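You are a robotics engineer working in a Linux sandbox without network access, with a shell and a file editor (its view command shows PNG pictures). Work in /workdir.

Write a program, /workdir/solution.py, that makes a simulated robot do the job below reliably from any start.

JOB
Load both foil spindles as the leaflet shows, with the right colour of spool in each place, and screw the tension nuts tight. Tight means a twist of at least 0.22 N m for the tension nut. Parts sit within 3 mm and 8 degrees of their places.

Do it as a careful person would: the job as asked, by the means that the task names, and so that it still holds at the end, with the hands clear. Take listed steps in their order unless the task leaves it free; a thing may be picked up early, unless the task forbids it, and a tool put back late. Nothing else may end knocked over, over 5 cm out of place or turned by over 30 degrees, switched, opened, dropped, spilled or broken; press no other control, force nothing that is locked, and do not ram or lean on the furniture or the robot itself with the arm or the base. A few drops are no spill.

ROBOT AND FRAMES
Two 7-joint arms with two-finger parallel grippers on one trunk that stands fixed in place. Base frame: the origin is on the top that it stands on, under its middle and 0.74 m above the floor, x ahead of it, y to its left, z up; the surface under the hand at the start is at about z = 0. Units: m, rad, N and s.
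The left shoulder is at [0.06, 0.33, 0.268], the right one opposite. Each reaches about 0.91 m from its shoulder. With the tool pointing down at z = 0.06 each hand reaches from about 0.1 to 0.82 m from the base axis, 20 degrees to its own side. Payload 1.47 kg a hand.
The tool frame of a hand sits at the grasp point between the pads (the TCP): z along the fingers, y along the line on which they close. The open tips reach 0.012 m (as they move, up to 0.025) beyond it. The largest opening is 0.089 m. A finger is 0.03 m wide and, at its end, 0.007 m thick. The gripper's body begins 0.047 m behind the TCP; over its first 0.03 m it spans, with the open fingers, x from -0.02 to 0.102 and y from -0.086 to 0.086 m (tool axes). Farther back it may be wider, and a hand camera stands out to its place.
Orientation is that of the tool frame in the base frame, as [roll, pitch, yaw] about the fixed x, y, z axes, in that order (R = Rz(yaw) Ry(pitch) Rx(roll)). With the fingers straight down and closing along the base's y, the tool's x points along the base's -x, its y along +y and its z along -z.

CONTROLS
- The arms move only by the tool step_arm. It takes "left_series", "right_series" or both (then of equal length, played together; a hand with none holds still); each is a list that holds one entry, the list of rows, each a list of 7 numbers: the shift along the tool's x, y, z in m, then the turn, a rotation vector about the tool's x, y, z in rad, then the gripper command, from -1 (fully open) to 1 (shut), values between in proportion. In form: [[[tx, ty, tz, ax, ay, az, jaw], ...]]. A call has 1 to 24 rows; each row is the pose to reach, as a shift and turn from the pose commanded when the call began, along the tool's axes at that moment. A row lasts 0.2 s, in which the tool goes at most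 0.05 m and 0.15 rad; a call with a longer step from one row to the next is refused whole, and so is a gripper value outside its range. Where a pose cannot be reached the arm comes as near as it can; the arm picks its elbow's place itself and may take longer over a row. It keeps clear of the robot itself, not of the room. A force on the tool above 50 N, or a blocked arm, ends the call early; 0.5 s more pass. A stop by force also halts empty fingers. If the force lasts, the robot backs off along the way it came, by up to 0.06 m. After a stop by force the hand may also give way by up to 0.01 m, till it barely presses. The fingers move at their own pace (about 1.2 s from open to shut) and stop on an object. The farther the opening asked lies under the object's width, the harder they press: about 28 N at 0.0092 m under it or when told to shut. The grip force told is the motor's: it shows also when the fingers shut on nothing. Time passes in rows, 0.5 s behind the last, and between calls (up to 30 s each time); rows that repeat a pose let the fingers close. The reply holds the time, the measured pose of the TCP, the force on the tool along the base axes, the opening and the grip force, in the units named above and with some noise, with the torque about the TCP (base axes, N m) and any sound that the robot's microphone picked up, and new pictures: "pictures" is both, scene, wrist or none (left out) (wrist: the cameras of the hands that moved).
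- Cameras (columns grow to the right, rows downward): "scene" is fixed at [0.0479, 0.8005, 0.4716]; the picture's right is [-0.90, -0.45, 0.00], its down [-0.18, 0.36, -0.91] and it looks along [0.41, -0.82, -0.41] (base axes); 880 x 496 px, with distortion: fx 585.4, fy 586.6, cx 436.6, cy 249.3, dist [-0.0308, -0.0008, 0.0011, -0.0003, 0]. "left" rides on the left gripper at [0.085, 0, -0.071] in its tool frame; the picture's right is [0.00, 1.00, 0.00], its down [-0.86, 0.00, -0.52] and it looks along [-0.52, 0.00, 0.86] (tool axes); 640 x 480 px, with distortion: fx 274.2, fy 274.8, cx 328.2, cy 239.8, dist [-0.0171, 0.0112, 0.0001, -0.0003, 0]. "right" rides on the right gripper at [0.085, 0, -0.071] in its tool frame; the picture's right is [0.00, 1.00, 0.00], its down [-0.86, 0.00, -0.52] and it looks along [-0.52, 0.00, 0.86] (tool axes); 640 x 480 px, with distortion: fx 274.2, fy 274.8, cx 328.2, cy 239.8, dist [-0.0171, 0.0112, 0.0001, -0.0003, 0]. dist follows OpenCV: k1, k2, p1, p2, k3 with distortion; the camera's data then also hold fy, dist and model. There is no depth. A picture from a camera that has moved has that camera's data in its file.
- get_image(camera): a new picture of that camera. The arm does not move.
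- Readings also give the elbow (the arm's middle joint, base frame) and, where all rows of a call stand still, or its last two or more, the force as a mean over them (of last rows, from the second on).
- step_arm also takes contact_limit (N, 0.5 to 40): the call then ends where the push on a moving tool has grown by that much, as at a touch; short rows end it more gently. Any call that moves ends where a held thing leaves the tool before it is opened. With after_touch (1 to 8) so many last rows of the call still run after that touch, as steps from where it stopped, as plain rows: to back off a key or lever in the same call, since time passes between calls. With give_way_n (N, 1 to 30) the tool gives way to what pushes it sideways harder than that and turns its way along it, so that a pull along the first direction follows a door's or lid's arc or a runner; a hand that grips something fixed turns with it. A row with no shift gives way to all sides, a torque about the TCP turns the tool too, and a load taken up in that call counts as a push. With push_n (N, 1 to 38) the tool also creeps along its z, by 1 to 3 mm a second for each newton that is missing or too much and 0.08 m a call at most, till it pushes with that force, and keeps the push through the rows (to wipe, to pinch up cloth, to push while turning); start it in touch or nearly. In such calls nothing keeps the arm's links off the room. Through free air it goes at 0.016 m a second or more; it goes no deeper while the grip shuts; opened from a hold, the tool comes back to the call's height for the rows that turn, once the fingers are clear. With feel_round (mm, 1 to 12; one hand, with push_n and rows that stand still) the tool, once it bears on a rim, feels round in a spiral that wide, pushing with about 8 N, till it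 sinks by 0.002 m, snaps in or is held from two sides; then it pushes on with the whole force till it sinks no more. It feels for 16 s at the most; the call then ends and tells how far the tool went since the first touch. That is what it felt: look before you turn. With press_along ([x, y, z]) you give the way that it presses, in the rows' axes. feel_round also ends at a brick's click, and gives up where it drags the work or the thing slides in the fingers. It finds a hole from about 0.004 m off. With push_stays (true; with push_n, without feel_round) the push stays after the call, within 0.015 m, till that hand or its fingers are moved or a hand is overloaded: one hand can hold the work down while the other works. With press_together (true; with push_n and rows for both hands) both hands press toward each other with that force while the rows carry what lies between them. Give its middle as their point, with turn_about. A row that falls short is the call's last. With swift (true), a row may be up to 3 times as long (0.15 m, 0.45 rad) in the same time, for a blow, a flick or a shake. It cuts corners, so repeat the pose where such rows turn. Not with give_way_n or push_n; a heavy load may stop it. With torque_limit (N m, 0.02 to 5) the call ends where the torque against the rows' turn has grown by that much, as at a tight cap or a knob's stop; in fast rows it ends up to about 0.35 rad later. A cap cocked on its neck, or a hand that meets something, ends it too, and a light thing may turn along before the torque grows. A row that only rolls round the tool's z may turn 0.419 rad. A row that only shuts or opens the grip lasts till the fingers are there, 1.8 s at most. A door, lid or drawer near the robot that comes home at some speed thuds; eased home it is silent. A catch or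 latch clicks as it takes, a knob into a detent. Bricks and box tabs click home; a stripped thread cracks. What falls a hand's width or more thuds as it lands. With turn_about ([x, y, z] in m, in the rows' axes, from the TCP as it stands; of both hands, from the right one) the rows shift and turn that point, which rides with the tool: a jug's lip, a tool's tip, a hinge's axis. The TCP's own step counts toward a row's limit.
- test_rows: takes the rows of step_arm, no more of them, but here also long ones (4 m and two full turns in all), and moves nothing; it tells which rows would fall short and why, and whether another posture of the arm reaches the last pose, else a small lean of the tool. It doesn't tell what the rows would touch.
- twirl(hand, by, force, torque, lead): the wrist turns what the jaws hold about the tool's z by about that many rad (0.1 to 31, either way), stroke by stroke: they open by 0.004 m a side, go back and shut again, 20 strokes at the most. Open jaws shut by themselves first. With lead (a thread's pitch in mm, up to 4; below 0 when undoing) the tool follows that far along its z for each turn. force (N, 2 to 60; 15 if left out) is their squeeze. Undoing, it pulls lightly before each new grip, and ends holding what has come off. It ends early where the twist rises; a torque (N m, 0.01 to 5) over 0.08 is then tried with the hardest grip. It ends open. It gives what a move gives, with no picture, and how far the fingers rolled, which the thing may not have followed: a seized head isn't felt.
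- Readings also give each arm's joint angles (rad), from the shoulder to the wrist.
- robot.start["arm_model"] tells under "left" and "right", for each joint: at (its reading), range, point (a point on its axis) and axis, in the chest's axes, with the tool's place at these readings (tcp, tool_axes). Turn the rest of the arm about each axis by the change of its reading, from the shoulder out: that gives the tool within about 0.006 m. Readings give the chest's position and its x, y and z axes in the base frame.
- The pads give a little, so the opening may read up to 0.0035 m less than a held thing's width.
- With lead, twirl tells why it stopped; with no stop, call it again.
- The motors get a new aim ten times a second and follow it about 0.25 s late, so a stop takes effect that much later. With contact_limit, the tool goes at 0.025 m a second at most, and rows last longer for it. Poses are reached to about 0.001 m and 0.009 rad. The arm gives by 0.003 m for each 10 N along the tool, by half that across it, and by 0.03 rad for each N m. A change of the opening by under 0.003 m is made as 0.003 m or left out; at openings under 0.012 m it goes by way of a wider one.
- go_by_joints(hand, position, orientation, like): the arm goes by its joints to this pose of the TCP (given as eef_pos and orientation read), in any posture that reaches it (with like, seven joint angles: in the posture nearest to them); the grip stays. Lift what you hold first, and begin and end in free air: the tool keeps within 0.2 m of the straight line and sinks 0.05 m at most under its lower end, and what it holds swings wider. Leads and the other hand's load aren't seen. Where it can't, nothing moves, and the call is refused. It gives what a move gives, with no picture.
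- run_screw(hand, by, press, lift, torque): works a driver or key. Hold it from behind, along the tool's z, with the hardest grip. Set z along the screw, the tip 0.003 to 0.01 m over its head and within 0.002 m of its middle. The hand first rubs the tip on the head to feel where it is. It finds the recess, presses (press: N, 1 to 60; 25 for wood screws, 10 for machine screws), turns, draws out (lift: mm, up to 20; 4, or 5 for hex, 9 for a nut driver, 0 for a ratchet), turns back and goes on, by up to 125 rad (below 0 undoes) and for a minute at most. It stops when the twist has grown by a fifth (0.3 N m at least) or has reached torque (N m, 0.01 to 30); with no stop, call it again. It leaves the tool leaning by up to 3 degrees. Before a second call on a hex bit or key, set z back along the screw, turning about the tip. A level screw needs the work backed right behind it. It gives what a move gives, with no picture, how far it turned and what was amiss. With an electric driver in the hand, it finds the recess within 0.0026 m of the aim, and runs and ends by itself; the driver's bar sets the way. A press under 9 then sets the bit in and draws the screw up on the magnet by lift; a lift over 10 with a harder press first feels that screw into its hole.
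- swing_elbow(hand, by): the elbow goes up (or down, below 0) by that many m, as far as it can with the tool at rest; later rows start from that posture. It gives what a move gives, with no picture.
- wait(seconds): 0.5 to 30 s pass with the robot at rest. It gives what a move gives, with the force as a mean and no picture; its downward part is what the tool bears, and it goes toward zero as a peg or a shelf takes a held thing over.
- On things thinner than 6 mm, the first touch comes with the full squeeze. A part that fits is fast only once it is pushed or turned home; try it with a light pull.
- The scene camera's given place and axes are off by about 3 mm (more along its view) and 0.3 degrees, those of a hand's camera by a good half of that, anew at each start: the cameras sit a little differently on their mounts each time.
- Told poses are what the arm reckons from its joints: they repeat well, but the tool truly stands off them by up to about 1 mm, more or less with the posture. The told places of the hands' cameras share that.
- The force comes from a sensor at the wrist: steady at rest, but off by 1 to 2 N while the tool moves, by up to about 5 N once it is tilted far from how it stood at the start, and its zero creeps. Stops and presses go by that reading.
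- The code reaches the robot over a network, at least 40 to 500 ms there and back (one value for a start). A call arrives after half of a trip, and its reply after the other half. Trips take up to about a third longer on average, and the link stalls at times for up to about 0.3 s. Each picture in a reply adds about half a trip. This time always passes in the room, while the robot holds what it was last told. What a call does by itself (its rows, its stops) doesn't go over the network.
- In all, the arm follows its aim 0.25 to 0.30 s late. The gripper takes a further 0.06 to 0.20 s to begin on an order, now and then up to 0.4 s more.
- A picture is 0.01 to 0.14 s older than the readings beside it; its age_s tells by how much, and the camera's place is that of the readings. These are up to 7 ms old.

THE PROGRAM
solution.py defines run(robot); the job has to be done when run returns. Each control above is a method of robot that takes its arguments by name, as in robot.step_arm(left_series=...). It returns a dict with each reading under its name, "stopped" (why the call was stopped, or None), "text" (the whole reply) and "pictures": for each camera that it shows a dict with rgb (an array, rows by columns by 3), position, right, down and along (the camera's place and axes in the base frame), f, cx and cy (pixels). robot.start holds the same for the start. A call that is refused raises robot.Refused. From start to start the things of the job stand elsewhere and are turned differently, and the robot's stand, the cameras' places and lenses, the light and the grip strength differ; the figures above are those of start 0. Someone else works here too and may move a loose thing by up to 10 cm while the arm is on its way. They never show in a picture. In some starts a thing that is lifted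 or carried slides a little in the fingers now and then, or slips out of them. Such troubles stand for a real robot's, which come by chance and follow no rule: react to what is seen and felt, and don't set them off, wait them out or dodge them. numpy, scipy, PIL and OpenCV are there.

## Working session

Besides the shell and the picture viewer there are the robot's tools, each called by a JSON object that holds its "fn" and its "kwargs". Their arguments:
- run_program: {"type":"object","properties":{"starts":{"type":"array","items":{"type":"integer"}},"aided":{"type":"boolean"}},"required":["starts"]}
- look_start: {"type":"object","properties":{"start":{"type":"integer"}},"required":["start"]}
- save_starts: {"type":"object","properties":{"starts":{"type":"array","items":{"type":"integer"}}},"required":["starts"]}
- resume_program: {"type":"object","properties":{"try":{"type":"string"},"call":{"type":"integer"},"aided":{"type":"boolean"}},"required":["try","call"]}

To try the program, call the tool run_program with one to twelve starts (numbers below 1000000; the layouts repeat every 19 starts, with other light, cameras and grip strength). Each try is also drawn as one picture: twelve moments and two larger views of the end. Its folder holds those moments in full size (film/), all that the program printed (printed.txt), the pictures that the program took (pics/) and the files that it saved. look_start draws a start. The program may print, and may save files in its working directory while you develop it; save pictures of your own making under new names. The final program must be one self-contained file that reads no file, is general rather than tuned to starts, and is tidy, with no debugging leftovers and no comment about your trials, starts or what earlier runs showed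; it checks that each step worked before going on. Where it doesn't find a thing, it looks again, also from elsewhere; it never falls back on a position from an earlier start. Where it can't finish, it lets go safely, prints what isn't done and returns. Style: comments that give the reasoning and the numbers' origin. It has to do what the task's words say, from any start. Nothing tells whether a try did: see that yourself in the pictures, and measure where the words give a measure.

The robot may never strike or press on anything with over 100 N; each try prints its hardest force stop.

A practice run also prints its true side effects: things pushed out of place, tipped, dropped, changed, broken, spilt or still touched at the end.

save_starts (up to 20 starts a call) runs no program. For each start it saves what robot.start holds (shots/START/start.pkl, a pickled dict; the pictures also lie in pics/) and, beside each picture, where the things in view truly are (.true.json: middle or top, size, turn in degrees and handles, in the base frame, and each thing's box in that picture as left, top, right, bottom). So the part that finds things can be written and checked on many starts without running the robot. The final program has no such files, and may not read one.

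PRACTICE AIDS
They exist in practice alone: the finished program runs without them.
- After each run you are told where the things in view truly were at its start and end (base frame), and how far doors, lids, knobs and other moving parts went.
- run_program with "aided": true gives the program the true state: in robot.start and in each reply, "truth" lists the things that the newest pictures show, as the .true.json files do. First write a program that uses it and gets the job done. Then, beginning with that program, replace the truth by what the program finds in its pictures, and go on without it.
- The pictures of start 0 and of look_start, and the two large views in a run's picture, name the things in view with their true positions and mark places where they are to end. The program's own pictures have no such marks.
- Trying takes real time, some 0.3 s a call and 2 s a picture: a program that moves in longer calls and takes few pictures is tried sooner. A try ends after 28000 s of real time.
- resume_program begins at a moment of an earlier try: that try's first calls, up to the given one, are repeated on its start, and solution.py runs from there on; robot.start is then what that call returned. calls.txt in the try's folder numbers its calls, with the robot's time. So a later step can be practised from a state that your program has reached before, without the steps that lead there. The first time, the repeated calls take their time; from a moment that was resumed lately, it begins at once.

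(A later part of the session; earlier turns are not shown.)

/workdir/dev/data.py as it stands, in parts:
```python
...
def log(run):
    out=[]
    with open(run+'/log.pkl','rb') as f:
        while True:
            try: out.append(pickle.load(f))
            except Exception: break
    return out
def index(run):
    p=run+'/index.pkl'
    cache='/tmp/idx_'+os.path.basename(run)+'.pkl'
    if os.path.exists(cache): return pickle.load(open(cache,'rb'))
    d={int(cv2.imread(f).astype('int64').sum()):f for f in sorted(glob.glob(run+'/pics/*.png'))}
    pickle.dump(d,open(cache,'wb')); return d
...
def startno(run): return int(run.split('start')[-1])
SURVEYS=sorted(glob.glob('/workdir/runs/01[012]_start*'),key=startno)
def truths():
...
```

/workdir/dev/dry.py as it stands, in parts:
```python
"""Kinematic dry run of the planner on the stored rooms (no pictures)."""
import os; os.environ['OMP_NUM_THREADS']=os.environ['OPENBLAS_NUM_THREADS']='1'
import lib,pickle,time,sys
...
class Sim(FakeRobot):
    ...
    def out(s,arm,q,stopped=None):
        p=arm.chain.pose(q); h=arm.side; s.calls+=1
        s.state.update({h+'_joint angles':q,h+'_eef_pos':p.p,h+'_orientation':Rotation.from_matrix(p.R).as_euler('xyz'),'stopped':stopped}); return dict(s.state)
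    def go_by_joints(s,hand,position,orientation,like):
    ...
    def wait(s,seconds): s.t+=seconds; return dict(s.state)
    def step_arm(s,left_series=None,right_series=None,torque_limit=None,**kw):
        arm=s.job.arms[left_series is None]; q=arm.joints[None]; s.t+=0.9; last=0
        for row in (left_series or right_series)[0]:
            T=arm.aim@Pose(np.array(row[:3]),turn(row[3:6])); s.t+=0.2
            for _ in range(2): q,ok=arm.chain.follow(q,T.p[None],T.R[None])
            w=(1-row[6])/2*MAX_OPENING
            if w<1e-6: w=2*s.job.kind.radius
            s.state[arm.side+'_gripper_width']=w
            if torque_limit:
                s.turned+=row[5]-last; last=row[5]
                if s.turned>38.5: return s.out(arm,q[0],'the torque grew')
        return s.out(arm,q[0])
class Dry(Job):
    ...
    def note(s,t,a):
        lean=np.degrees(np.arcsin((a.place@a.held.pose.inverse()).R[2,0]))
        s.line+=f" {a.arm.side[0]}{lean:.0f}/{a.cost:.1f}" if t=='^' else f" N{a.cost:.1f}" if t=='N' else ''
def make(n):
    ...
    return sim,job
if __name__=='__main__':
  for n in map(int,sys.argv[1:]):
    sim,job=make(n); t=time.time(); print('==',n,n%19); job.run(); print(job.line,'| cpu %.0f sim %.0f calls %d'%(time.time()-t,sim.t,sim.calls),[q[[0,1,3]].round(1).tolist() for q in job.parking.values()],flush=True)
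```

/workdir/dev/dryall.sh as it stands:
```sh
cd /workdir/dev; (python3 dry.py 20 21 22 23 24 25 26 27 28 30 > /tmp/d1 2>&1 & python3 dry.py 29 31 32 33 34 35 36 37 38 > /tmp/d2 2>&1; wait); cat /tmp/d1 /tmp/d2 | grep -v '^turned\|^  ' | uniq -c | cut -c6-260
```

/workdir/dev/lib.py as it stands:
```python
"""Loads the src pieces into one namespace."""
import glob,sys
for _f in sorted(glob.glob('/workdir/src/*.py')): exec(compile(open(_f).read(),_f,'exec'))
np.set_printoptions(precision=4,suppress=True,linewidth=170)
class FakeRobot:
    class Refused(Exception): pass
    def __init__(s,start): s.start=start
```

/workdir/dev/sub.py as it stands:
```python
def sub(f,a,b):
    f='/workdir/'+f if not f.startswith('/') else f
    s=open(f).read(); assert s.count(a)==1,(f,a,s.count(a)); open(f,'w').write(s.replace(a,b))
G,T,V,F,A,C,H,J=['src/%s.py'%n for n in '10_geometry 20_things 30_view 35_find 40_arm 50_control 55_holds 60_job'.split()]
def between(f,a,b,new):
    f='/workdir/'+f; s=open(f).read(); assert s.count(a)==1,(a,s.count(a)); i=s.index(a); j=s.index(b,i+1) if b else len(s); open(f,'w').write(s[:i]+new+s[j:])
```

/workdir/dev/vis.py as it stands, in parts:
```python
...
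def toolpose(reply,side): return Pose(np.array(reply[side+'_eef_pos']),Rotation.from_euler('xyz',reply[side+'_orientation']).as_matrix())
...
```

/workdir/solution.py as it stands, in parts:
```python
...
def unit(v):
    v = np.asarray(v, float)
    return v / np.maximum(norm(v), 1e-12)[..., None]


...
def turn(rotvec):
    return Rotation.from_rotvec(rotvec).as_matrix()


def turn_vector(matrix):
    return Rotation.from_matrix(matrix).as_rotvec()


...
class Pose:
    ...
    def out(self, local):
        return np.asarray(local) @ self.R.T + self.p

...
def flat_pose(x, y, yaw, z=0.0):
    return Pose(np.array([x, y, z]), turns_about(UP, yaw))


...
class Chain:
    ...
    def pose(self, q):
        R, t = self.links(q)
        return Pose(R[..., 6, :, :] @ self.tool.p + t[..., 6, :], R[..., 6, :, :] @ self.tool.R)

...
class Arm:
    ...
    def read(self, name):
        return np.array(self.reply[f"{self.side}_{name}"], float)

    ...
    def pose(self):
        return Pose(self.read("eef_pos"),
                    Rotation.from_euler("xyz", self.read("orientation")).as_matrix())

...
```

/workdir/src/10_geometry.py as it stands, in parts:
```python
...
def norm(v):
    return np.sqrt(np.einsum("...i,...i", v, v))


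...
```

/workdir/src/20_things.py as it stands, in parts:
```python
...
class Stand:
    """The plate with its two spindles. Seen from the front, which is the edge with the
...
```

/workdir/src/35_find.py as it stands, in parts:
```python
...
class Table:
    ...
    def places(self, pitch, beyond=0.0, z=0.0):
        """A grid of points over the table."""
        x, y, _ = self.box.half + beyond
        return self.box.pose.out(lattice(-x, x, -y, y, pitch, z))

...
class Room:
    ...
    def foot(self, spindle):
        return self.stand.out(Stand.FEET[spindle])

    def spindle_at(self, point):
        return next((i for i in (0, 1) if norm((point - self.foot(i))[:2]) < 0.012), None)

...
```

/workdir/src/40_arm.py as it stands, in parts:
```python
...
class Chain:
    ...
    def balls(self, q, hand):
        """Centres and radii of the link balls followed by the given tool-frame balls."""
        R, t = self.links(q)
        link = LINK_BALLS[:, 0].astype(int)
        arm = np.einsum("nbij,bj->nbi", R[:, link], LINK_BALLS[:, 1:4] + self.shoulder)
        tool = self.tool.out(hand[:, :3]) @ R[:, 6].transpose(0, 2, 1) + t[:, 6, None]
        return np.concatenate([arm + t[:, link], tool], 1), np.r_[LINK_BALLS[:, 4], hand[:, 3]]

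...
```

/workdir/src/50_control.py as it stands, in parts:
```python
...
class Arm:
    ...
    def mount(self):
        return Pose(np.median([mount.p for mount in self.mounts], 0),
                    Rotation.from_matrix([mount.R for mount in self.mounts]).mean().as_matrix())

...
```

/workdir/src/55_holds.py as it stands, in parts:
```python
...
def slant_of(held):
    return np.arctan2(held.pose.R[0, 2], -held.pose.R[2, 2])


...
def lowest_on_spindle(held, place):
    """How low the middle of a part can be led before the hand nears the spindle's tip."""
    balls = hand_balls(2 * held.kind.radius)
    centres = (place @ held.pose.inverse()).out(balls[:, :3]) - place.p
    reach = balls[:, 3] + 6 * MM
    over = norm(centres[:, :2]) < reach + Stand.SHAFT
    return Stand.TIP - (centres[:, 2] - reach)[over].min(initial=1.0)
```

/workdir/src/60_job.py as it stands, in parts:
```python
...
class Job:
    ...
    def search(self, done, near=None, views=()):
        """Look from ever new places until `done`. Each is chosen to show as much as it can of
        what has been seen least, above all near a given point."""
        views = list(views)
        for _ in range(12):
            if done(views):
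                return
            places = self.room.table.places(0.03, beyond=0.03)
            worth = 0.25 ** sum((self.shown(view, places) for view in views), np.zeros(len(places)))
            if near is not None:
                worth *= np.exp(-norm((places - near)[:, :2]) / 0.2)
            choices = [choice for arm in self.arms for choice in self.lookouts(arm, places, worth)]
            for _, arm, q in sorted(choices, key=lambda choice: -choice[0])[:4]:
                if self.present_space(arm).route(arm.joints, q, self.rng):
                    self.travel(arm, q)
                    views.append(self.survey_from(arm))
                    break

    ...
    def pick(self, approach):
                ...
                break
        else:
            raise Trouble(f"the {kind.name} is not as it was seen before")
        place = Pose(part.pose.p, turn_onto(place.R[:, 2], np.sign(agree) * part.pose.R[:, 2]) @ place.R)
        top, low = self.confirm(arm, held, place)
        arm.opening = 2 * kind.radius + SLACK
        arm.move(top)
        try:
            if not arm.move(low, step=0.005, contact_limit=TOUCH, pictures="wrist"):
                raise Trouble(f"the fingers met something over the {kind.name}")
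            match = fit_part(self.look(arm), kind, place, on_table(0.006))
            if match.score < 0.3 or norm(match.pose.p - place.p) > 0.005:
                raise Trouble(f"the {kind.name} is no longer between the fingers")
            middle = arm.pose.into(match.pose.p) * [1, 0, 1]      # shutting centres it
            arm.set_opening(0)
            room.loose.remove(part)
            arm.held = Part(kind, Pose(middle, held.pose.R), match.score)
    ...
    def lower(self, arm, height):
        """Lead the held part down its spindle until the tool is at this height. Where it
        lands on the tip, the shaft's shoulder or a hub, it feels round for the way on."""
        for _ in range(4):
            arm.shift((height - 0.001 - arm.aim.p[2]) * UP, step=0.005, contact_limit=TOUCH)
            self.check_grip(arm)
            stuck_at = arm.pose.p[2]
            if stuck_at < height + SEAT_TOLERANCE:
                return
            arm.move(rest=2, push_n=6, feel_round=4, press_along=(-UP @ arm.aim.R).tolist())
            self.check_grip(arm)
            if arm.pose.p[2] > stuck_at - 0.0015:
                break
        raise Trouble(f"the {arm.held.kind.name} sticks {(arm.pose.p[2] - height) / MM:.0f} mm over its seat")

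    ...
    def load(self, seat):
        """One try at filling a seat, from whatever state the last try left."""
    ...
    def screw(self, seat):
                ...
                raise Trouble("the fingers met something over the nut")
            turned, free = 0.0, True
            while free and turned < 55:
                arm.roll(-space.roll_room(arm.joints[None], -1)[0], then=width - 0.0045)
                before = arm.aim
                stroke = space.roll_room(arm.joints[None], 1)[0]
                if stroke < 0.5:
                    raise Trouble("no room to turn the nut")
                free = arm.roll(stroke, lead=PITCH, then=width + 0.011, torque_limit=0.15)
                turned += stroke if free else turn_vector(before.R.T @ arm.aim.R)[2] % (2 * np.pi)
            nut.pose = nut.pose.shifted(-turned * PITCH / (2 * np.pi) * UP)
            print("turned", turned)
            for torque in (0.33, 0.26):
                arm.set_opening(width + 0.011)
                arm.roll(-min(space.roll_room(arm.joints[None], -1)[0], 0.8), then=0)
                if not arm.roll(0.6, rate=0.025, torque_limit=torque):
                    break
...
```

```bash
kill -- -3071; cat /tmp/d1 /tmp/d2 | grep -v '^turned\|^  ' | uniq -c | cut -c6-260
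```

```text
 1 == 20 1
 3 tension spring on the left spindle: the tension spring needs another grip
 1 tension spring on the left spindle: no free way for the left arm
 5 tension spring on the left spindle: the tension spring needs another grip
 1 tension spring on the left spindle: no free way for the right arm
 1 tension spring on the left spindle: the tension spring needs another grip
 1 tension spring on the left spindle: no free way for the left arm
 1 Stopping: gave up on the tension spring on the left spindle. Not done: tension spring on the left spindle, tension spring on the right spindle, tension nut on the left spindle, tension nut on the right spindle.
 1  r33/0.8 l-43/2.2 l33/1.0 l-43/2.4 l33/0.9 r-30/0.9 l33/0.9 r58/1.7 l33/1.2 l33/0.3 l33/0.7 r-43/4.0 l17/1.0 l33/1.1 l33/1.1 l33/1.4 l33/1.7 l33/2.4 l-30/3.0 r58/2.8 r-30/1.6 l-30/2.8 | cpu 86 sim 633 calls 318 [[-1.6, -0.8, 1.8], [-0.4, -0.3, 1.8]]
 1 == 21 2
12 tension spring on the left spindle: the tension spring needs another grip
 1 Stopping: gave up on the tension spring on the left spindle. Not done: tension spring on the left spindle, tension spring on the right spindle, tension nut on the left spindle, tension nut on the right spindle.
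 1  r33/1.0 l33/1.3 l33/0.7 l33/0.9 r33/0.8 r33/0.5 r33/0.2 r33/0.3 r33/0.5 r33/0.6 r33/0.4 r33/0.7 r33/0.6 r-30/1.5 r0/1.5 r17/1.2 l-30/1.6 r-30/1.9 r-30/2.2 l0/2.0 l46/2.4 l33/2.7 r0/1.9 l-30/3.1 | cpu 83 sim 613 calls 313 [[-1.0, -0.8, 1.8], [-1.6, -0.
 1 == 22 3
 8 tension spring on the left spindle: the tension spring needs another grip
 2 tension spring on the left spindle: no free way for the right arm
 2 tension spring on the left spindle: the tension spring needs another grip
 1 Stopping: gave up on the tension spring on the left spindle. Not done: tension spring on the left spindle, tension spring on the right spindle, tension nut on the left spindle, tension nut on the right spindle.
 1  r33/1.1 r33/1.1 r33/0.7 r33/0.8 r33/0.8 r33/1.0 r33/0.6 r33/0.5 r33/0.6 r33/0.5 r33/0.8 r-43/1.1 r33/1.2 r46/1.4 r33/1.0 r46/1.2 r17/1.4 r17/0.9 r33/2.3 r-30/2.8 r17/1.8 r-30/4.0 | cpu 70 sim 522 calls 262 [[-0.2, -0.8, 1.8], [-1.6, -0.6, 1.8]]
 1 == 23 4
12 tension spring on the left spindle: the tension spring needs another grip
 1 Stopping: gave up on the tension spring on the left spindle. Not done: tension spring on the left spindle, tension spring on the right spindle, tension nut on the left spindle, tension nut on the right spindle.
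 1  r33/0.9 r33/1.4 r58/1.0 r33/0.9 r33/0.4 r33/0.7 r17/1.3 r33/0.5 r33/1.0 r33/0.5 r33/1.0 r33/0.8 r33/0.4 l33/1.2 r33/1.5 r-30/1.8 r46/1.9 r-30/2.0 l-30/1.2 r-30/1.6 l46/2.6 r33/1.7 r46/0.7 r17/3.1 | cpu 87 sim 597 calls 300 [[-0.2, -0.3, 1.8], [-1.0, -
 1 == 24 5
12 tension spring on the left spindle: the tension spring needs another grip
 1 Stopping: gave up on the tension spring on the left spindle. Not done: tension spring on the left spindle, tension spring on the right spindle, tension nut on the left spindle, tension nut on the right spindle.
 1  r33/0.9 l33/1.3 l33/0.8 l33/0.5 l33/0.4 l33/0.9 l33/0.4 l-43/0.9 l33/0.8 l33/0.4 l33/0.5 l33/0.6 l33/0.6 l33/0.6 l33/1.2 l17/1.2 r33/1.4 r0/2.2 l33/1.5 l46/2.4 l17/2.2 l0/2.9 l-30/2.9 r-30/3.8 | cpu 83 sim 591 calls 301 [[-1.2, -0.6, 1.8], [0.0, -0.8,
 1 == 25 6
12 tension spring on the left spindle: the tension spring needs another grip
 1 Stopping: gave up on the tension spring on the left spindle. Not done: tension spring on the left spindle, tension spring on the right spindle, tension nut on the left spindle, tension nut on the right spindle.
 1  r33/1.0 r33/1.0 r33/0.6 r33/1.1 r33/0.7 r33/0.8 r33/0.5 r33/0.3 r33/0.6 r33/0.6 r33/0.3 r33/1.0 l33/0.7 l33/0.5 l0/1.1 l0/1.2 l0/1.1 r33/1.5 r33/1.6 r33/1.1 r33/2.1 l46/1.5 r0/1.9 l0/2.4 | cpu 98 sim 572 calls 290 [[-0.6, -0.8, 1.8], [-1.6, -0.8, 2.2]
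 1 == 29 10
 6 tension spring on the left spindle: the tension spring needs another grip
 3 tension spring on the left spindle: no free way for the right arm
 3 tension spring on the left spindle: the tension spring needs another grip
 1 Stopping: gave up on the tension spring on the left spindle. Not done: tension spring on the left spindle, tension spring on the right spindle, tension nut on the left spindle, tension nut on the right spindle.
 1 While clearing the right hand: no free way for the right arm
 1  r33/2.1 r46/3.4 r33/0.5 r46/2.9 r-30/1.2 r46/1.6 r33/0.8 r33/1.3 l33/0.9 r33/0.9 r33/0.6 r-30/0.9 r46/0.8 r33/1.1 l17/2.0 l17/0.6 l17/3.4 r-30/2.5 l-30/3.0 l46/4.9 l-30/3.5 l17/4.0 r58/3.9 r33/2.8 | cpu 112 sim 674 calls 341 [[-1.4, -0.6, 1.8], [-1.6,
 1 == 31 12
 6 tension spring on the left spindle: the tension spring needs another grip
 2 tension spring on the left spindle: no free way for the right arm
 4 tension spring on the left spindle: the tension spring needs another grip
 1 Stopping: gave up on the tension spring on the left spindle. Not done: tension spring on the left spindle, tension spring on the right spindle, tension nut on the left spindle, tension nut on the right spindle.
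 1  r33/0.8 r33/1.0 r33/0.8 r33/1.4 r33/0.3 r33/0.5 r33/0.4 r33/0.6 l33/0.9 l33/0.4 l46/1.0 l33/0.4 l33/0.5 r0/1.1 r17/0.9 r17/1.6 r-30/1.1 r33/1.8 r17/1.2 r0/0.9 r58/2.2 r17/2.3 l0/2.3 r-30/1.9 | cpu 82 sim 535 calls 270 [[-1.0, -0.6, 1.8], [-0.6, -0.8, 
 1 == 32 13
12 tension spring on the left spindle: the tension spring needs another grip
 1 Stopping: gave up on the tension spring on the left spindle. Not done: tension spring on the left spindle, tension spring on the right spindle, tension nut on the left spindle, tension nut on the right spindle.
 1  r33/0.8 r58/1.4 r33/0.6 r58/1.8 r33/0.3 r33/0.7 r33/0.6 r33/0.4 r33/0.6 r33/0.4 r33/0.5 r33/0.5 r33/0.5 r33/1.0 l58/1.3 l33/0.5 l0/0.9 l46/1.3 r-30/1.6 r-30/0.9 r17/2.6 l58/1.8 l-30/1.5 r33/1.7 | cpu 80 sim 564 calls 289 [[-0.2, -0.8, 1.8], [-1.6, -0.
 1 == 33 14
12 tension spring on the left spindle: the tension spring needs another grip
 1 Stopping: gave up on the tension spring on the left spindle. Not done: tension spring on the left spindle, tension spring on the right spindle, tension nut on the left spindle, tension nut on the right spindle.
 1  r33/0.7 r33/0.9 r33/0.6 l-43/3.6 l33/0.6 r33/0.9 r-43/1.0 l33/1.0 l33/0.5 l33/0.5 l33/0.5 l33/0.7 l33/1.1 l33/1.2 l17/0.8 r46/1.4 r33/1.7 r-30/1.5 l17/2.8 r-30/1.8 r17/2.4 l33/3.3 l58/2.8 r-30/3.2 | cpu 89 sim 646 calls 328 [[-1.6, -0.8, 1.8], [-1.2, 
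 1 == 34 15
12 tension spring on the left spindle: the tension spring needs another grip
 1 Stopping: gave up on the tension spring on the left spindle. Not done: tension spring on the left spindle, tension spring on the right spindle, tension nut on the left spindle, tension nut on the right spindle.
 1  r33/0.8 r46/1.4 r33/1.2 r33/1.4 r33/0.5 r33/0.9 r33/0.7 r33/0.5 r33/0.5 r33/0.5 r33/0.6 r33/0.5 r33/0.4 r33/1.2 r33/1.3 r33/1.1 r33/0.9 l-30/1.5 r-30/1.5 r-30/2.2 l46/1.9 r17/2.1 l0/2.5 r0/1.2 | cpu 85 sim 585 calls 301 [[-0.2, -0.8, 1.8], [-1.6, -0.6
 1 == 35 16
12 tension spring on the left spindle: the tension spring needs another grip
 1 Stopping: gave up on the tension spring on the left spindle. Not done: tension spring on the left spindle, tension spring on the right spindle, tension nut on the left spindle, tension nut on the right spindle.
 1  l33/0.7 l33/0.8 l58/1.0 l33/0.9 l33/0.9 r33/0.9 r33/0.3 r33/0.5 l33/0.9 l33/0.4 l-30/1.2 l33/0.6 l33/0.8 r33/1.2 r33/1.0 r33/1.3 l17/1.0 r17/1.8 l0/1.8 l-30/1.6 l33/3.1 r0/1.6 l-30/2.9 l-30/3.0 | cpu 95 sim 634 calls 322 [[-0.8, -0.8, 1.8], [-1.6, -0.
```

```bash
cd /workdir/dev; python3 - <<'E'
from sub import *
sub(H,'over = norm(centres[:, :2]) < reach + Stand.SHAFT','over = (norm(centres[:, :2]) < reach + Stand.SHAFT) & (balls[:, 2] < -0.05)    # not the fingers')
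sub('dev/dry.py',",[q[[0,1,3]].round(1).tolist() for q in job.parking.values()]","")
sub('dev/dry.py',"ROOMS=","lib.TRIES=4\nROOMS=")
sub('dev/dry.py',"""s.line+=f" {a.arm.side[0]}{lean:.0f}/{a.cost:.1f}" if t=='^' else""","""s.line+=(f" {a.arm.side[0]}{lean:.0f}/{a.cost:.1f} " if a.cost>1.5 or abs(lean-33)>1 else a.arm.side[0]) if t=='^' else""")
E
timeout 560 bash dryall.sh
```

```text
 1 == 20 1
 1 r l-43/2.2 l l-43/2.4 l r-30/0.9 l r58/1.7 lll r-43/4.0 lll N2.0 l58/1.2  N2.0 | cpu 31 sim 606 calls 281
 1 == 21 2
 1 rlllrrrrrrrrr r-30/0.9 l N2.2r N2.2 | cpu 17 sim 563 calls 264
 1 == 22 3
 1 rrrrrrrrrrr r-43/1.1 rrr N6.8r N2.0 | cpu 19 sim 555 calls 262
 1 == 23 4
 1 rr r58/1.0 rrr r17/1.3 rrrrrrrr N2.6r N2.0 | cpu 18 sim 522 calls 241
 1 == 24 5
 1 rllllll l-43/0.9 lllllll N2.2l N2.1 | cpu 15 sim 530 calls 244
 1 == 25 6
 1 rrrrrrrrrrrrrrr N2.2r N2.2 | cpu 15 sim 531 calls 243
 1 == 26 7
 1 r r58/1.9 rllrr r-43/0.7 rr l-43/0.9  r46/1.5  l58/1.5 ll N3.3r N2.2 | cpu 21 sim 578 calls 267
 1 == 27 8
 1 rrrrrrrrrrrrrrr N2.2r N2.2 | cpu 16 sim 520 calls 239
 1 == 28 9
 4 silver spool on the right spindle: no silver spool is to be seen
 1 Stopping: gave up on the silver spool on the right spindle. Not done: silver spool on the right spindle, end cone on the left spindle, end cone on the right spindle, tension spring on the left spindle, tension spring on the right spindle, tension nut o
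 1 lrr r58/1.9 rrrrl | cpu 9 sim 248 calls 120
 1 == 30 11
 1 rrl r58/1.1 rrrrlllrrll N2.2r N2.2 | cpu 16 sim 561 calls 259
 1 == 29 10
 1 tension nut on the right spindle: no free way for the right arm
 1  r33/2.1  r46/3.4 r r46/2.9  r-30/1.2  r46/1.6 rrlrr r-30/0.9 r r-43/2.8 l N2.4 r-30/1.2  N5.3 | cpu 48 sim 665 calls 317
 1 == 31 12
 1 rrrrrrrrll l46/1.0 llll N2.2r N2.1 | cpu 16 sim 534 calls 246
 1 == 32 13
 1 r r58/1.4 r r58/1.8 rrrrrrrrrrr N2.2r N2.1 | cpu 19 sim 512 calls 237
 1 == 33 14
 1 rrr l-43/3.6 lr r-43/1.0 llllllll N2.1l N2.3 | cpu 18 sim 550 calls 254
 1 == 34 15
 1 r r46/1.4 rrrrrrrrrrrrr N2.0r N1.9 | cpu 16 sim 517 calls 239
 1 == 35 16
 1 ll l58/1.0 llrrrll l-30/1.2 llrl N2.2r N2.3 | cpu 19 sim 563 calls 260
 1 == 36 17
 4 tension nut on the left spindle: no room to turn the nut
 1 Stopping: gave up on the tension nut on the left spindle. Not done: tension nut on the left spindle, tension nut on the right spindle.
 1 rrrrrr l-43/0.8 rrrrrrrr | cpu 16 sim 361 calls 178
 1 == 37 18
 1 r l-43/2.0 rllllllllllll N2.2r N2.2 | cpu 19 sim 547 calls 256
 1 == 38 0
 1 rrrrrrrrrrlrr r58/1.8 l N2.1r N2.2 | cpu 17 sim 544 calls 251
```

```bash
cd /workdir; cat > dev/rec.py <<'E'

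import pickle as _pickle, builtins as _builtins
class _Rec:
    """Practice only: records every call and reply."""
    def __init__(s,robot):
        s._r=robot; s.start=robot.start; s.Refused=robot.Refused; s._f=open('log.pkl','wb'); s._n=-1; s._put('start',{},robot.start)
    def _put(s,name,kw,r):
        r=dict(r); s._n+=1; s._t=r.get('time_s',0)
        if r.get('pictures'): r['pictures']={c:{**{k:v for k,v in p.items() if k!='rgb'},'sum':int(p['rgb'].astype('int64').sum())} for c,p in r['pictures'].items()}
        _pickle.dump((name,kw,r),s._f); s._f.flush()
    def __getattr__(s,name):
        def f(**kw):
            if s._t>_LIMIT: raise _Enough()
            try: r=getattr(s._r,name)(**kw)
            except s.Refused as e: s._put(name,kw,{'refused':str(e)}); raise
            s._put(name,kw,r); return r
        return f
class _Enough(BaseException): pass
_run=run
def run(robot):
    global print
    rec=_Rec(robot)
    def print(*a): _builtins.print(f"[{rec._n}]",*a)
    try: _run(rec)
    except _Enough: print('cut off')
E
cat > build.sh <<'E'
#!/bin/bash
# build.sh [limit]: with a limit (sim seconds) the practice recorder is appended
cd /workdir; cat src/*.py > solution.py
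if [ -n "$1" ]; then echo "_LIMIT=$1" >> solution.py; cat dev/rec.py >> solution.py; fi
python3 -c "exec(open('/workdir/solution.py').read())" && wc -l solution.py
E
chmod +x build.sh; ./build.sh 110
```

```text
1744 solution.py
```

{"fn": "run_program", "kwargs": {"starts": [57,61,66,69]}}

```text
start 57: the program crashed; ended at 0 s after 0 calls; force stops 0; side effects: none; picture: runs/013_start57/film.png
truly, at the start (base frame, m): 
truly, at the end (base frame, m): 
Traceback (most recent call last):
  File "solution.py", line 1743, in run
    try: _run(rec)
         ~~~~^^^^^
  File "solution.py", line 1718, in run
    Job(robot).run()
    ~~~~~~~~~~~~~~^^
  File "solution.py", line 1700, in run
    self.first_survey()
    ~~~~~~~~~~~~~~~~~^^
  File "solution.py", line 1393, in first_survey
    self.search(done, views=[self.survey_from(arm) for arm in self.arms])
    ~~~~~~~~~~~^^^^^^^^^^^^^^^^^^^^^^^^^^^^^^^^^^^^^^^^^^^^^^^^^^^^^^^^^^
  File "solution.py", line 1376, in search
    worth = 0.25 ** sum((self.shown(view, places) for view in views), np.zeros(len(places)))
                    ~~~^^^^^^^^^^^^^^^^^^^^^^^^^^^^^^^^^^^^^^^^^^^^^^^^^^^^^^^^^^^^^^^^^^^^^
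ValueError: operands could not be broadcast together with shapes (19,) (19,43)

start 61: the program crashed; ended at 0 s after 0 calls; force stops 0; side effects: none; picture: runs/013_start61/film.png
truly, at the start (base frame, m): 
truly, at the end (base frame, m): 
Traceback (most recent call last):
  File "solution.py", line 1743, in run
    try: _run(rec)
         ~~~~^^^^^
  File "solution.py", line 1718, in run
    Job(robot).run()
    ~~~~~~~~~~~~~~^^
  File "solution.py", line 1700, in run
    self.first_survey()
    ~~~~~~~~~~~~~~~~~^^
  File "solution.py", line 1393, in first_survey
    self.search(done, views=[self.survey_from(arm) for arm in self.arms])
    ~~~~~~~~~~~^^^^^^^^^^^^^^^^^^^^^^^^^^^^^^^^^^^^^^^^^^^^^^^^^^^^^^^^^^
  File "solution.py", line 1376, in search
    worth = 0.25 ** sum((self.shown(view, places) for view in views), np.zeros(len(places)))
                    ~~~^^^^^^^^^^^^^^^^^^^^^^^^^^^^^^^^^^^^^^^^^^^^^^^^^^^^^^^^^^^^^^^^^^^^^
ValueError: operands could not be broadcast together with shapes (17,) (17,41)

start 66: the program crashed; ended at 0 s after 0 calls; force stops 0; side effects: none; picture: runs/013_start66/film.png
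truly, at the start (base frame, m): 
truly, at the end (base frame, m): 
Traceback (most recent call last):
  File "solution.py", line 1743, in run
    try: _run(rec)
         ~~~~^^^^^
  File "solution.py", line 1718, in run
    Job(robot).run()
    ~~~~~~~~~~~~~~^^
  File "solution.py", line 1700, in run
    self.first_survey()
    ~~~~~~~~~~~~~~~~~^^
  File "solution.py", line 1393, in first_survey
    self.search(done, views=[self.survey_from(arm) for arm in self.arms])
    ~~~~~~~~~~~^^^^^^^^^^^^^^^^^^^^^^^^^^^^^^^^^^^^^^^^^^^^^^^^^^^^^^^^^^
  File "solution.py", line 1376, in search
    worth = 0.25 ** sum((self.shown(view, places) for view in views), np.zeros(len(places)))
                    ~~~^^^^^^^^^^^^^^^^^^^^^^^^^^^^^^^^^^^^^^^^^^^^^^^^^^^^^^^^^^^^^^^^^^^^^
ValueError: operands could not be broadcast together with shapes (19,) (19,43)

start 69: the program crashed; ended at 0 s after 0 calls; force stops 0; side effects: none; picture: runs/013_start69/film.png
truly, at the start (base frame, m): 
truly, at the end (base frame, m): 
Traceback (most recent call last):
  File "solution.py", line 1743, in run
    try: _run(rec)
         ~~~~^^^^^
  File "solution.py", line 1718, in run
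    Job(robot).run()
    ~~~~~~~~~~~~~~^^
  File "solution.py", line 1700, in run
    self.first_survey()
    ~~~~~~~~~~~~~~~~~^^
  File "solution.py", line 1393, in first_survey
    self.search(done, views=[self.survey_from(arm) for arm in self.arms])
    ~~~~~~~~~~~^^^^^^^^^^^^^^^^^^^^^^^^^^^^^^^^^^^^^^^^^^^^^^^^^^^^^^^^^^
  File "solution.py", line 1376, in search
    worth = 0.25 ** sum((self.shown(view, places) for view in views), np.zeros(len(places)))
                    ~~~^^^^^^^^^^^^^^^^^^^^^^^^^^^^^^^^^^^^^^^^^^^^^^^^^^^^^^^^^^^^^^^^^^^^^
ValueError: operands could not be broadcast together with shapes (22,) (22,43)
```

```bash
cd /workdir/dev; python3 - <<'E'
from sub import *
sub(J,'self.room.table.places(0.03, beyond=0.03)','self.room.table.places(0.03, beyond=0.03).reshape(-1, 3)')
E
cat > t19.py <<'E'
from lib import *
import pickle,time
class Stop(Exception): pass
class R(FakeRobot):
    def go_by_joints(s,**k): raise Stop(k['hand'],np.round(k['position'],2),np.round(k['like'],1))
for n in (0,5,9,10,12,18):
    t=time.time()
    try: run(R(pickle.load(open(f'../shots/{n}/start.pkl','rb'))))
    except Stop as e: print(n,*e.args,round(time.time()-t,1))
E
python3 t19.py && ../build.sh 110
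```

```text
0 right [ 0.54 -0.52  0.34] [-0.2  0.1 -0.4  1.6  0.5  1.4 -1.7] 1.6
5 right [ 0.46 -0.13  0.31] [ 0.4 -0.1  0.   1.9 -0.   1.4 -0. ] 1.6
9 left [0.38 0.48 0.34] [-0.6 -0.5 -0.   2.2  0.2  1.4 -1.4] 1.5
10 left [ 0.08 -0.11  0.34] [ 1.1 -0.1  0.3  1.8  0.2  1.5 -2.3] 0.6
12 right [ 0.29 -0.36  0.34] [-0.6 -1.1  0.1  2.5  0.3  1.5 -1.1] 1.9
18 right [ 0.29 -0.36  0.34] [-0.5 -1.1  0.1  2.5  0.3  1.5 -1. ] 1.6
1744 solution.py
```

{"fn": "run_program", "kwargs": {"starts": [57,61,66,69], "aided": true}}

```text
start 57: the program ran to its end; ended at 111 s after 50 calls; force stops 0; side effects: spindle foot1 is still touched; picture: runs/014_start57/film.png
truly, at the start (base frame, m): 
truly, at the end (base frame, m): 
[50] cut off

start 61: the program ran to its end; ended at 113 s after 40 calls; force stops 0; side effects: spindle stand is still touched; spindle brake1 is still touched; picture: runs/014_start61/film.png
truly, at the start (base frame, m): 
truly, at the end (base frame, m): 
[26] brake disc on the left spindle: the brake disc needs another grip
[40] cut off

start 66: the program ran to its end; ended at 112 s after 43 calls; force stops 0; side effects: spindle brake1 is still touched; picture: runs/014_start66/film.png
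truly, at the start (base frame, m): 
truly, at the end (base frame, m): 
[39] brake disc on the right spindle: the right arm did not reach its posture
[43] cut off

start 69: the program ran to its end; ended at 117 s after 40 calls; force stops 0; side effects: spindle brake1 is still touched; picture: runs/014_start69/film.png
truly, at the start (base frame, m): 
truly, at the end (base frame, m): spindle stand middle [0.484, 0.05, 0.085], turned -161.0 degrees; brake disc middle [0.542, 0.07, 0.021], turned 147.0 degrees; end cone middle [0.304, 0.328, 0.011], turned 124.0 degrees; wide foil spool middle [0.556, -0.115, 0.025], turned 66.0 degrees; double cone middle [0.302, 0.129, 0.017], turned 132.0 degrees; narrow foil spool middle [0.463, 0.317, 0.015], turned -135.0 degrees; end cone middle [0.198, 0.379, 0.011], turned -121.0 degrees; tension spring middle [0.206, 0.11, 0.01], turned 88.0 degrees; brake disc middle [0.425, 0.029, 0.099], turned 24.0 degrees; end cone middle [0.337, -0.349, 0.011], turned 24.0 degrees; narrow foil spool middle [0.547, -0.234, 0.015], turned -28.0 degrees; double cone middle [0.324, -0.18, 0.017], turned 39.0 degrees; wide foil spool middle [0.415, 0.205, 0.025], turned 106.0 degrees; tension spring middle [0.431, -0.142, 0.01], turned 172.0 degrees; tension nut middle [0.294, 0.214, 0.008], turned -30.0 degrees; spindle leaflet middle [0.625, 0.394, 0.133], turned -89.0 degrees
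[40] cut off
```

```bash
cd /workdir/dev; cat > show.py <<'E'
"""show.py RUN first last: one line per call."""
from vis import *
from data import *
import sys
def brief(rep):
    return ' | '.join(l for l in rep['text'].split('\n') if not l.startswith(('left_','right_','chest','time_s','truth','picture')) and 'camera' not in l).replace('; the commanded pose is now the measured one','')
def side_of(kw): return kw.get('hand') or ('left' if 'left_series' in kw else 'right')
def line(i,name,kw,rep):
    s=side_of(kw)
    if 'refused' in rep: return f"{i} {name} {s[0]} REFUSED {rep['refused'][:200]}"
    T=toolpose(rep,s); opt=''.join(k[0].upper() for k in kw if k in('contact_limit','feel_round','torque_limit','pictures'))
    dq=' dq%.2f'%np.abs(np.array(rep[s+'_joint angles'])-kw['like']).max() if 'like' in kw else ''
    return f"{i} {rep['time_s']:.0f}s {name[:2]}{opt} {s[0]} {(T.p*1e3).round(1).tolist()} w{rep[s+'_gripper_width']*1e3:.1f} F{np.round(rep[s+'_contact_force'],1).tolist()}{dq} {brief(rep)[:220]}".replace(', ',' ')
if __name__=='__main__':
    L=log(glob.glob('/workdir/runs/'+sys.argv[1].replace('/','_start'))[0])
    for i in range(max(1,int(sys.argv[2])),min(len(L),int(sys.argv[3])+1)): print(line(i,*L[i]))
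E
python3 show.py 014/57 1 28; python3 show.py 014/66 30 40; for r in 61 69; do python3 show.py 014/$r 1 99 | grep ' go ' | awk '{printf "%s %s %s;", $1,$2,$12}'; echo; done
```

```text
1 4s go r [539.6 -522.9 339.6] w88.7 F[0.2 -0.2 -0.4] dq0.01 
2 5s stP r [539.7 -522.7 340.2] w88.7 F[0.3 0.0 0.2] right joints allow a turn about the tool's z of: [4.712 -1.222]
3 9s go r [234.5 -89.5 339.8] w88.7 F[0.4 -0.2 -0.7] dq0.00 
4 10s stP r [233.1 -88.4 339.8] w88.7 F[0.1 0.2 -0.5] right joints allow a turn about the tool's z of: [6.283 -0.524]
5 16s go r [265.6 -509.2 340.3] w88.7 F[0.1 0.1 -0.1] dq0.01 
6 17s stP r [265.7 -509.0 340.4] w88.7 F[0.2 0.1 0.0] right joints allow a turn about the tool's z of: [3.665 -5.411]
7 20s go l [332.3 296.1 340.1] w88.7 F[0.2 0.1 -0.1] dq0.01 
8 21s stP l [332.4 296.1 340.1] w88.7 F[0.1 0.0 -0.1] left joints allow a turn about the tool's z of: [2.618 -6.283]
9 24s go r [204.8 -556.2 479.7] w88.7 F[0.3 0.1 -0.1] dq0.04 
10 26s go l [277.3 18.9 89.5] w88.7 F[-0.2 -0.1 -0.2] dq0.04 
11 27s stP l [277.8 19.1 89.9] w88.7 F[0.0 0.1 -0.1] left joints allow a turn about the tool's z of: [0.524 -5.76]
12 29s st l [278.0 17.7 89.9] w56.0 F[-0.1 0.0 -0.2] left joints allow a turn about the tool's z of: [0.524 -5.76]
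13 32s stCP l [278.3 17.5 30.1] w56.0 F[0.0 0.1 -0.1] left joints allow a turn about the tool's z of: [1.396 -6.109]
14 34s st l [278.3 17.5 29.9] w38.0 F[0.1 0.0 -0.2] left joints allow a turn about the tool's z of: [1.396 -6.109]
15 35s st l [278.2 18.0 90.1] w38.0 F[-0.1 0.0 -0.4] left joints allow a turn about the tool's z of: [0.524 -5.76]
16 38s go l [381.2 -82.1 597.1] w38.0 F[-0.1 0.1 -0.3] dq0.03 
17 40s go l [436.7 -63.4 213.5] w38.0 F[0.0 -0.3 -0.2] dq0.03 
18 42s stP l [436.8 -63.6 214.1] w38.0 F[0.0 -0.1 -0.3] left joints allow a turn about the tool's z of: [1.047 -5.411]
19 43s st l [436.9 -63.8 204.3] w38.0 F[0.0 0.0 -0.2] left joints allow a turn about the tool's z of: [1.745 -5.411]
20 45s stC l [437.2 -62.8 179.6] w38.0 F[-0.2 1.1 0.0] left joints allow a turn about the tool's z of: [0.873 -5.411] | stopped in row 7 (left hand): the force on the tool changed by as much as was asked; the commanded pose now lies on the row's line as far along as the to
21 54s stF l [436.5 -61.4 99.9] w38.0 F[0.1 0.6 -0.2] left joints allow a turn about the tool's z of: [0.873 -5.585] | the left tool went since the first touch: [-0.0007 0.0014 -0.0796]
22 56s stC l [437.1 -61.3 71.1] w38.0 F[0.1 2.4 0.5] left joints allow a turn about the tool's z of: [1.571 -5.585]
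23 57s st l [435.9 -61.8 71.1] w56.0 F[-0.1 -0.1 -0.2] left joints allow a turn about the tool's z of: [1.571 -5.585]
24 59s stP l [436.9 -60.8 214.4] w56.0 F[0.0 -0.1 -0.2] left joints allow a turn about the tool's z of: [1.047 -5.411]
25 62s go l [436.2 265.2 417.1] w56.0 F[0.0 -0.1 -0.1] dq0.02 
26 64s go l [182.0 414.0 512.9] w56.0 F[-0.3 0.3 0.2] dq0.00 
27 66s go r [450.0 -511.8 315.8] w88.7 F[0.5 -0.8 0.0] dq0.05 
28 68s go r [422.2 -482.5 90.1] w88.7 F[0.3 -0.2 0.3] dq0.05 
30 86s stP r [517.6 -155.7 90.1] w55.6 F[0.1 0.0 -0.1] right joints allow a turn about the tool's z of: [4.189 -4.712]
31 88s st r [517.5 -155.6 90.0] w55.6 F[-0.1 0.2 -0.2] right joints allow a turn about the tool's z of: [4.189 -4.712]
32 91s stCP r [518.1 -156.2 30.6] w55.6 F[-0.1 0.0 -0.1] right joints allow a turn about the tool's z of: [4.887 -5.236]
33 94s st r [517.7 -156.4 30.3] w37.5 F[-0.1 -0.1 0.3] right joints allow a turn about the tool's z of: [4.887 -5.236]
34 95s st r [517.4 -156.1 90.2] w37.5 F[-0.2 -0.3 -0.4] right joints allow a turn about the tool's z of: [4.189 -4.712]
35 97s go r [516.2 -170.8 159.4] w37.5 F[-0.2 0.0 -0.5] dq0.08 
36 100s go r [395.4 128.4 483.2] w37.5 F[-0.1 0.0 -0.1] dq0.04 
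37 go_by_joints r REFUSED it found no way there; nothing moved
38 go_by_joints r REFUSED it found no way there; nothing moved
39 go_by_joints r REFUSED it found no way there; nothing moved
40 106s go r [153.7 -103.9 89.9] w37.5 F[0.3 0.3 0.0] dq0.01 
1 4s dq0.02;3 7s dq0.01;4 10s dq0.02;6 16s dq0.00;8 20s dq0.02;10 24s dq0.04;11 26s dq0.01;12 28s dq0.03;18 40s dq0.01;19 42s dq0.14;20 44s dq0.06;21 46s dq0.03;27 59s dq0.03;33 70s dq0.01;34 72s dq0.00;
1 5s dq0.01;3 10s dq0.01;5 16s dq0.02;6 18s dq0.05;8 24s dq0.01;10 30s dq0.02;11 32s dq0.02;17 46s dq0.01;18 48s dq0.01;26 77s dq0.13;27 80s dq0.05;28 82s dq0.01;29 85s dq0.04;30 86s dq0.08;36 100s dq0.00;
```

View /workdir/runs/014_start61/film.png

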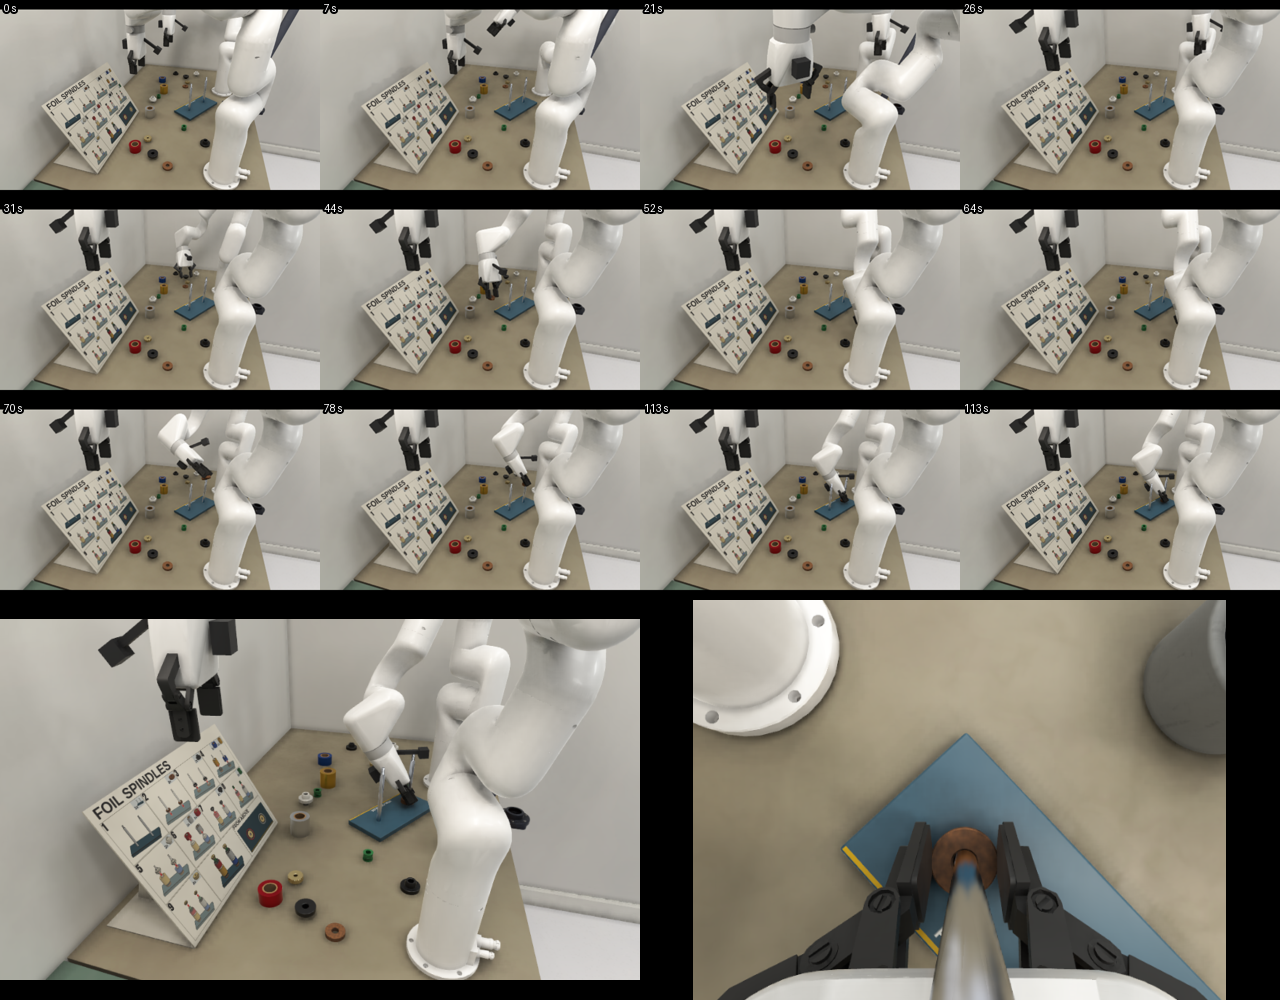

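```bash
cd /workdir/dev; sed -i "s/and 'camera' not in l)/and 'camera' not in l and 'joints allow' not in l).split('; the commanded')[0].replace('the force on the tool changed by as much as was asked','contact')/" show.py; cat > replay.py <<'E'
"""Runs a try's own solution.py again on its logged replies."""
import os; os.environ['OMP_NUM_THREADS']=os.environ['OPENBLAS_NUM_THREADS']='1'
from data import *
import types,sys
np.set_printoptions(precision=4,suppress=True,linewidth=170)
class End(BaseException): pass
class Replay:
    class Refused(Exception): pass
    def __init__(s,run,until=1e9): s.L=log(run); s.idx=index(run); s.n=0; s.until=until; s.start=s.get(0)
    def get(s,n):
        r=dict(s.L[n][2])
        if r.get('pictures'): r['pictures']={c:{**p,'rgb':cv2.imread(s.idx[p['sum']])[...,::-1].copy()} for c,p in r['pictures'].items() if p['sum'] in s.idx}
        return r
    def __getattr__(s,name):
        def f(**kw):
            s.n+=1
            if s.n>=min(len(s.L),s.until): raise End()
            n,k,r=s.L[s.n]
            if n!=name or set(k)!=set(kw) or 'like' in k and np.abs(np.subtract(k['like'],kw['like'])).max()>0.01: print('DIVERGED at',s.n); raise End()
            if 'refused' in r: raise s.Refused(r['refused'])
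            return s.get(s.n)
        return f
def rundir(t): return glob.glob('/workdir/runs/'+t.replace('/','_start'))[0]
def load(t,until=1e9):
    run=rundir(t); m=types.ModuleType('sol'); sys.modules['sol']=m
    exec(compile(open(run+'/solution.py').read().split('_LIMIT=')[0],run+'/solution.py','exec'),m.__dict__)
    return m,Replay(run,until)
def play(job):
    try: job.run()
    except End: pass
    return job
E
cat > t20.py <<'E'
from replay import *
for t in sys.argv[1:]:
    m,rob=load(t)
    class J(m.Job):
        def confirm(s,arm,held,place):
            T=arm.reply['truth']; R=arm.pose.R; fr=np.array([m.unit(R[:,0]*[1,1,0]),R[:,1],m.UP])
            near=lambda p:min((np.array(u['centre']) for u in T if not u['name'].startswith('spindle')),key=lambda c:m.norm(c-p))
            f=lambda v:(fr@v*1e3).round(1)
            sp=s.room.spindle_at(place.p)
            if sp is None: print(t,rob.n,arm.side,'pick err',f(place.p-near(place.p)))
            elif arm.held:
                st=[u for u in T if u['name']=='spindle stand']; p=arm.pose.out(held.pose.p); M=s.room.fixtures[m.Stand]
                tr=m.flat_pose(*st[0]['centre'][:2],np.radians(st[0]['yaw'])).out(m.Stand.FEET[sp]) if st else np.nan
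                print(t,rob.n,arm.side,'     held err',f(p-near(p)),'spindle err',f(s.room.foot(sp)-tr),'%.2f %.2f'%(M.score,M.seen),'slant %.1f'%np.degrees(m.slant_of(held)))
            return super().confirm(arm,held,place)
    j=play(J(rob))
    for a in j.arms: print('   ',a.side,(a.mount.p*1e3).round(1),len(a.mounts),[(m.turn_vector(x.R@m.turn([0,-np.arctan2(.52,.86),0]).T@np.eye(3)) if 0 else m.turn_vector(x.R@(m.turn([0,-0.54,0])@m.turn([0,0,np.pi/2])).T)*1e3).round().astype(int).tolist() for x in a.mounts])
E
python3 t20.py 014/57 014/61 014/66 014/69; for r in 61 66 69 57; do python3 show.py 014/$r 1 99 | grep -B1 -A2 stF; done
```

```text
37 78s stC r [164.4 -142.8 152.8] w36.7 F[1.1 -0.8 -1.5] stopped in row 12 (right hand): contact
38 90s stF r [164.5 -142.6 94.9] w36.7 F[1.6 -2.4 -0.7] 
39 92s stC r [164.2 -142.9 86.6] w36.7 F[1.1 -0.4 -2.1] stopped in row 4 (right hand): contact
40 113s stF r [164.1 -144.9 52.2] w36.7 F[-0.6 4.2 4.1] the right tool went since the first touch: [-0.0004 -0.0019 0.0]
23 56s stC r [412.0 28.2 169.3] w37.5 F[0.6 -0.6 -0.3] stopped in row 10 (right hand): contact
24 74s stF r [412.1 27.3 89.3] w37.5 F[-0.1 0.1 -0.1] the right tool went since the first touch: [0.0 -0.001 -0.005]
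25 76s stC r [412.3 27.9 71.5] w37.5 F[0.0 0.1 0.0] 
26 78s st r [412.2 27.8 71.4] w55.6 F[-0.2 0.0 0.0] 
21 55s stC l [543.2 73.7 159.6] w37.5 F[0.9 -0.5 0.3] stopped in row 11 (left hand): contact
22 68s stF l [542.9 74.0 80.9] w37.5 F[2.9 -2.4 1.8] 
23 69s stC l [543.1 73.8 73.2] w37.5 F[2.9 -2.0 -1.2] stopped in row 3 (left hand): contact
24 71s st l [542.6 74.0 74.5] w55.6 F[0.1 -0.1 0.3] 
--
39 107s stC r [423.1 33.6 178.0] w37.5 F[1.5 1.4 0.3] stopped in row 8 (right hand): contact
40 117s stF r [422.4 32.7 123.9] w37.5 F[2.2 1.6 1.5] the right tool went since the first touch: [-0.0005 -0.0005 -0.0463]
20 45s stC l [437.2 -62.8 179.6] w38.0 F[-0.2 1.1 0.0] stopped in row 7 (left hand): contact
21 54s stF l [436.5 -61.4 99.9] w38.0 F[0.1 0.6 -0.2] the left tool went since the first touch: [-0.0007 0.0014 -0.0796]
22 56s stC l [437.1 -61.3 71.1] w38.0 F[0.1 2.4 0.5] 
23 57s st l [435.9 -61.8 71.1] w56.0 F[-0.1 -0.1 -0.2] Traceback (most recent call last):
  File "/workdir/dev/t20.py", line 16, in <module>
    j=play(J(rob))
  File "/workdir/dev/replay.py", line 29, in play
    try: job.run()
         ~~~~~~~^^
  File "/workdir/runs/014_start57/solution.py", line 1702, in run
    self.persist(self.load, todo[0])
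    ~~~~~~~~~~~~^^^^^^^^^^^^^^^^^^^^
  File "/workdir/runs/014_start57/solution.py", line 1691, in persist
    return step(seat)
  File "/workdir/runs/014_start57/solution.py", line 1614, in load
    self.fetch(seat)
    ~~~~~~~~~~^^^^^^
  File "/workdir/runs/014_start57/solution.py", line 1609, in fetch
    self.pick(approach)
    ~~~~~~~~~^^^^^^^^^^
  File "/workdir/runs/014_start57/solution.py", line 1509, in pick
    top, low = self.confirm(arm, held, place)
               ~~~~~~~~~~~~^^^^^^^^^^^^^^^^^^
  File "/workdir/dev/t20.py", line 10, in confirm
    if sp is None: print(t,rob.n,arm.side,'pick err',f(place.p-near(place.p)))
                                                               ~~~~^^^^^^^^^
  File "/workdir/dev/t20.py", line 7, in <lambda>
    near=lambda p:min((np.array(u['centre']) for u in T if not u['name'].startswith('spindle')),key=lambda c:m.norm(c-p))
                  ~~~^^^^^^^^^^^^^^^^^^^^^^^^^^^^^^^^^^^^^^^^^^^^^^^^^^^^^^^^^^^^^^^^^^^^^^^^^^^^^^^^^^^^^^^^^^^^^^^^^^^^
ValueError: min() iterable argument is empty
```

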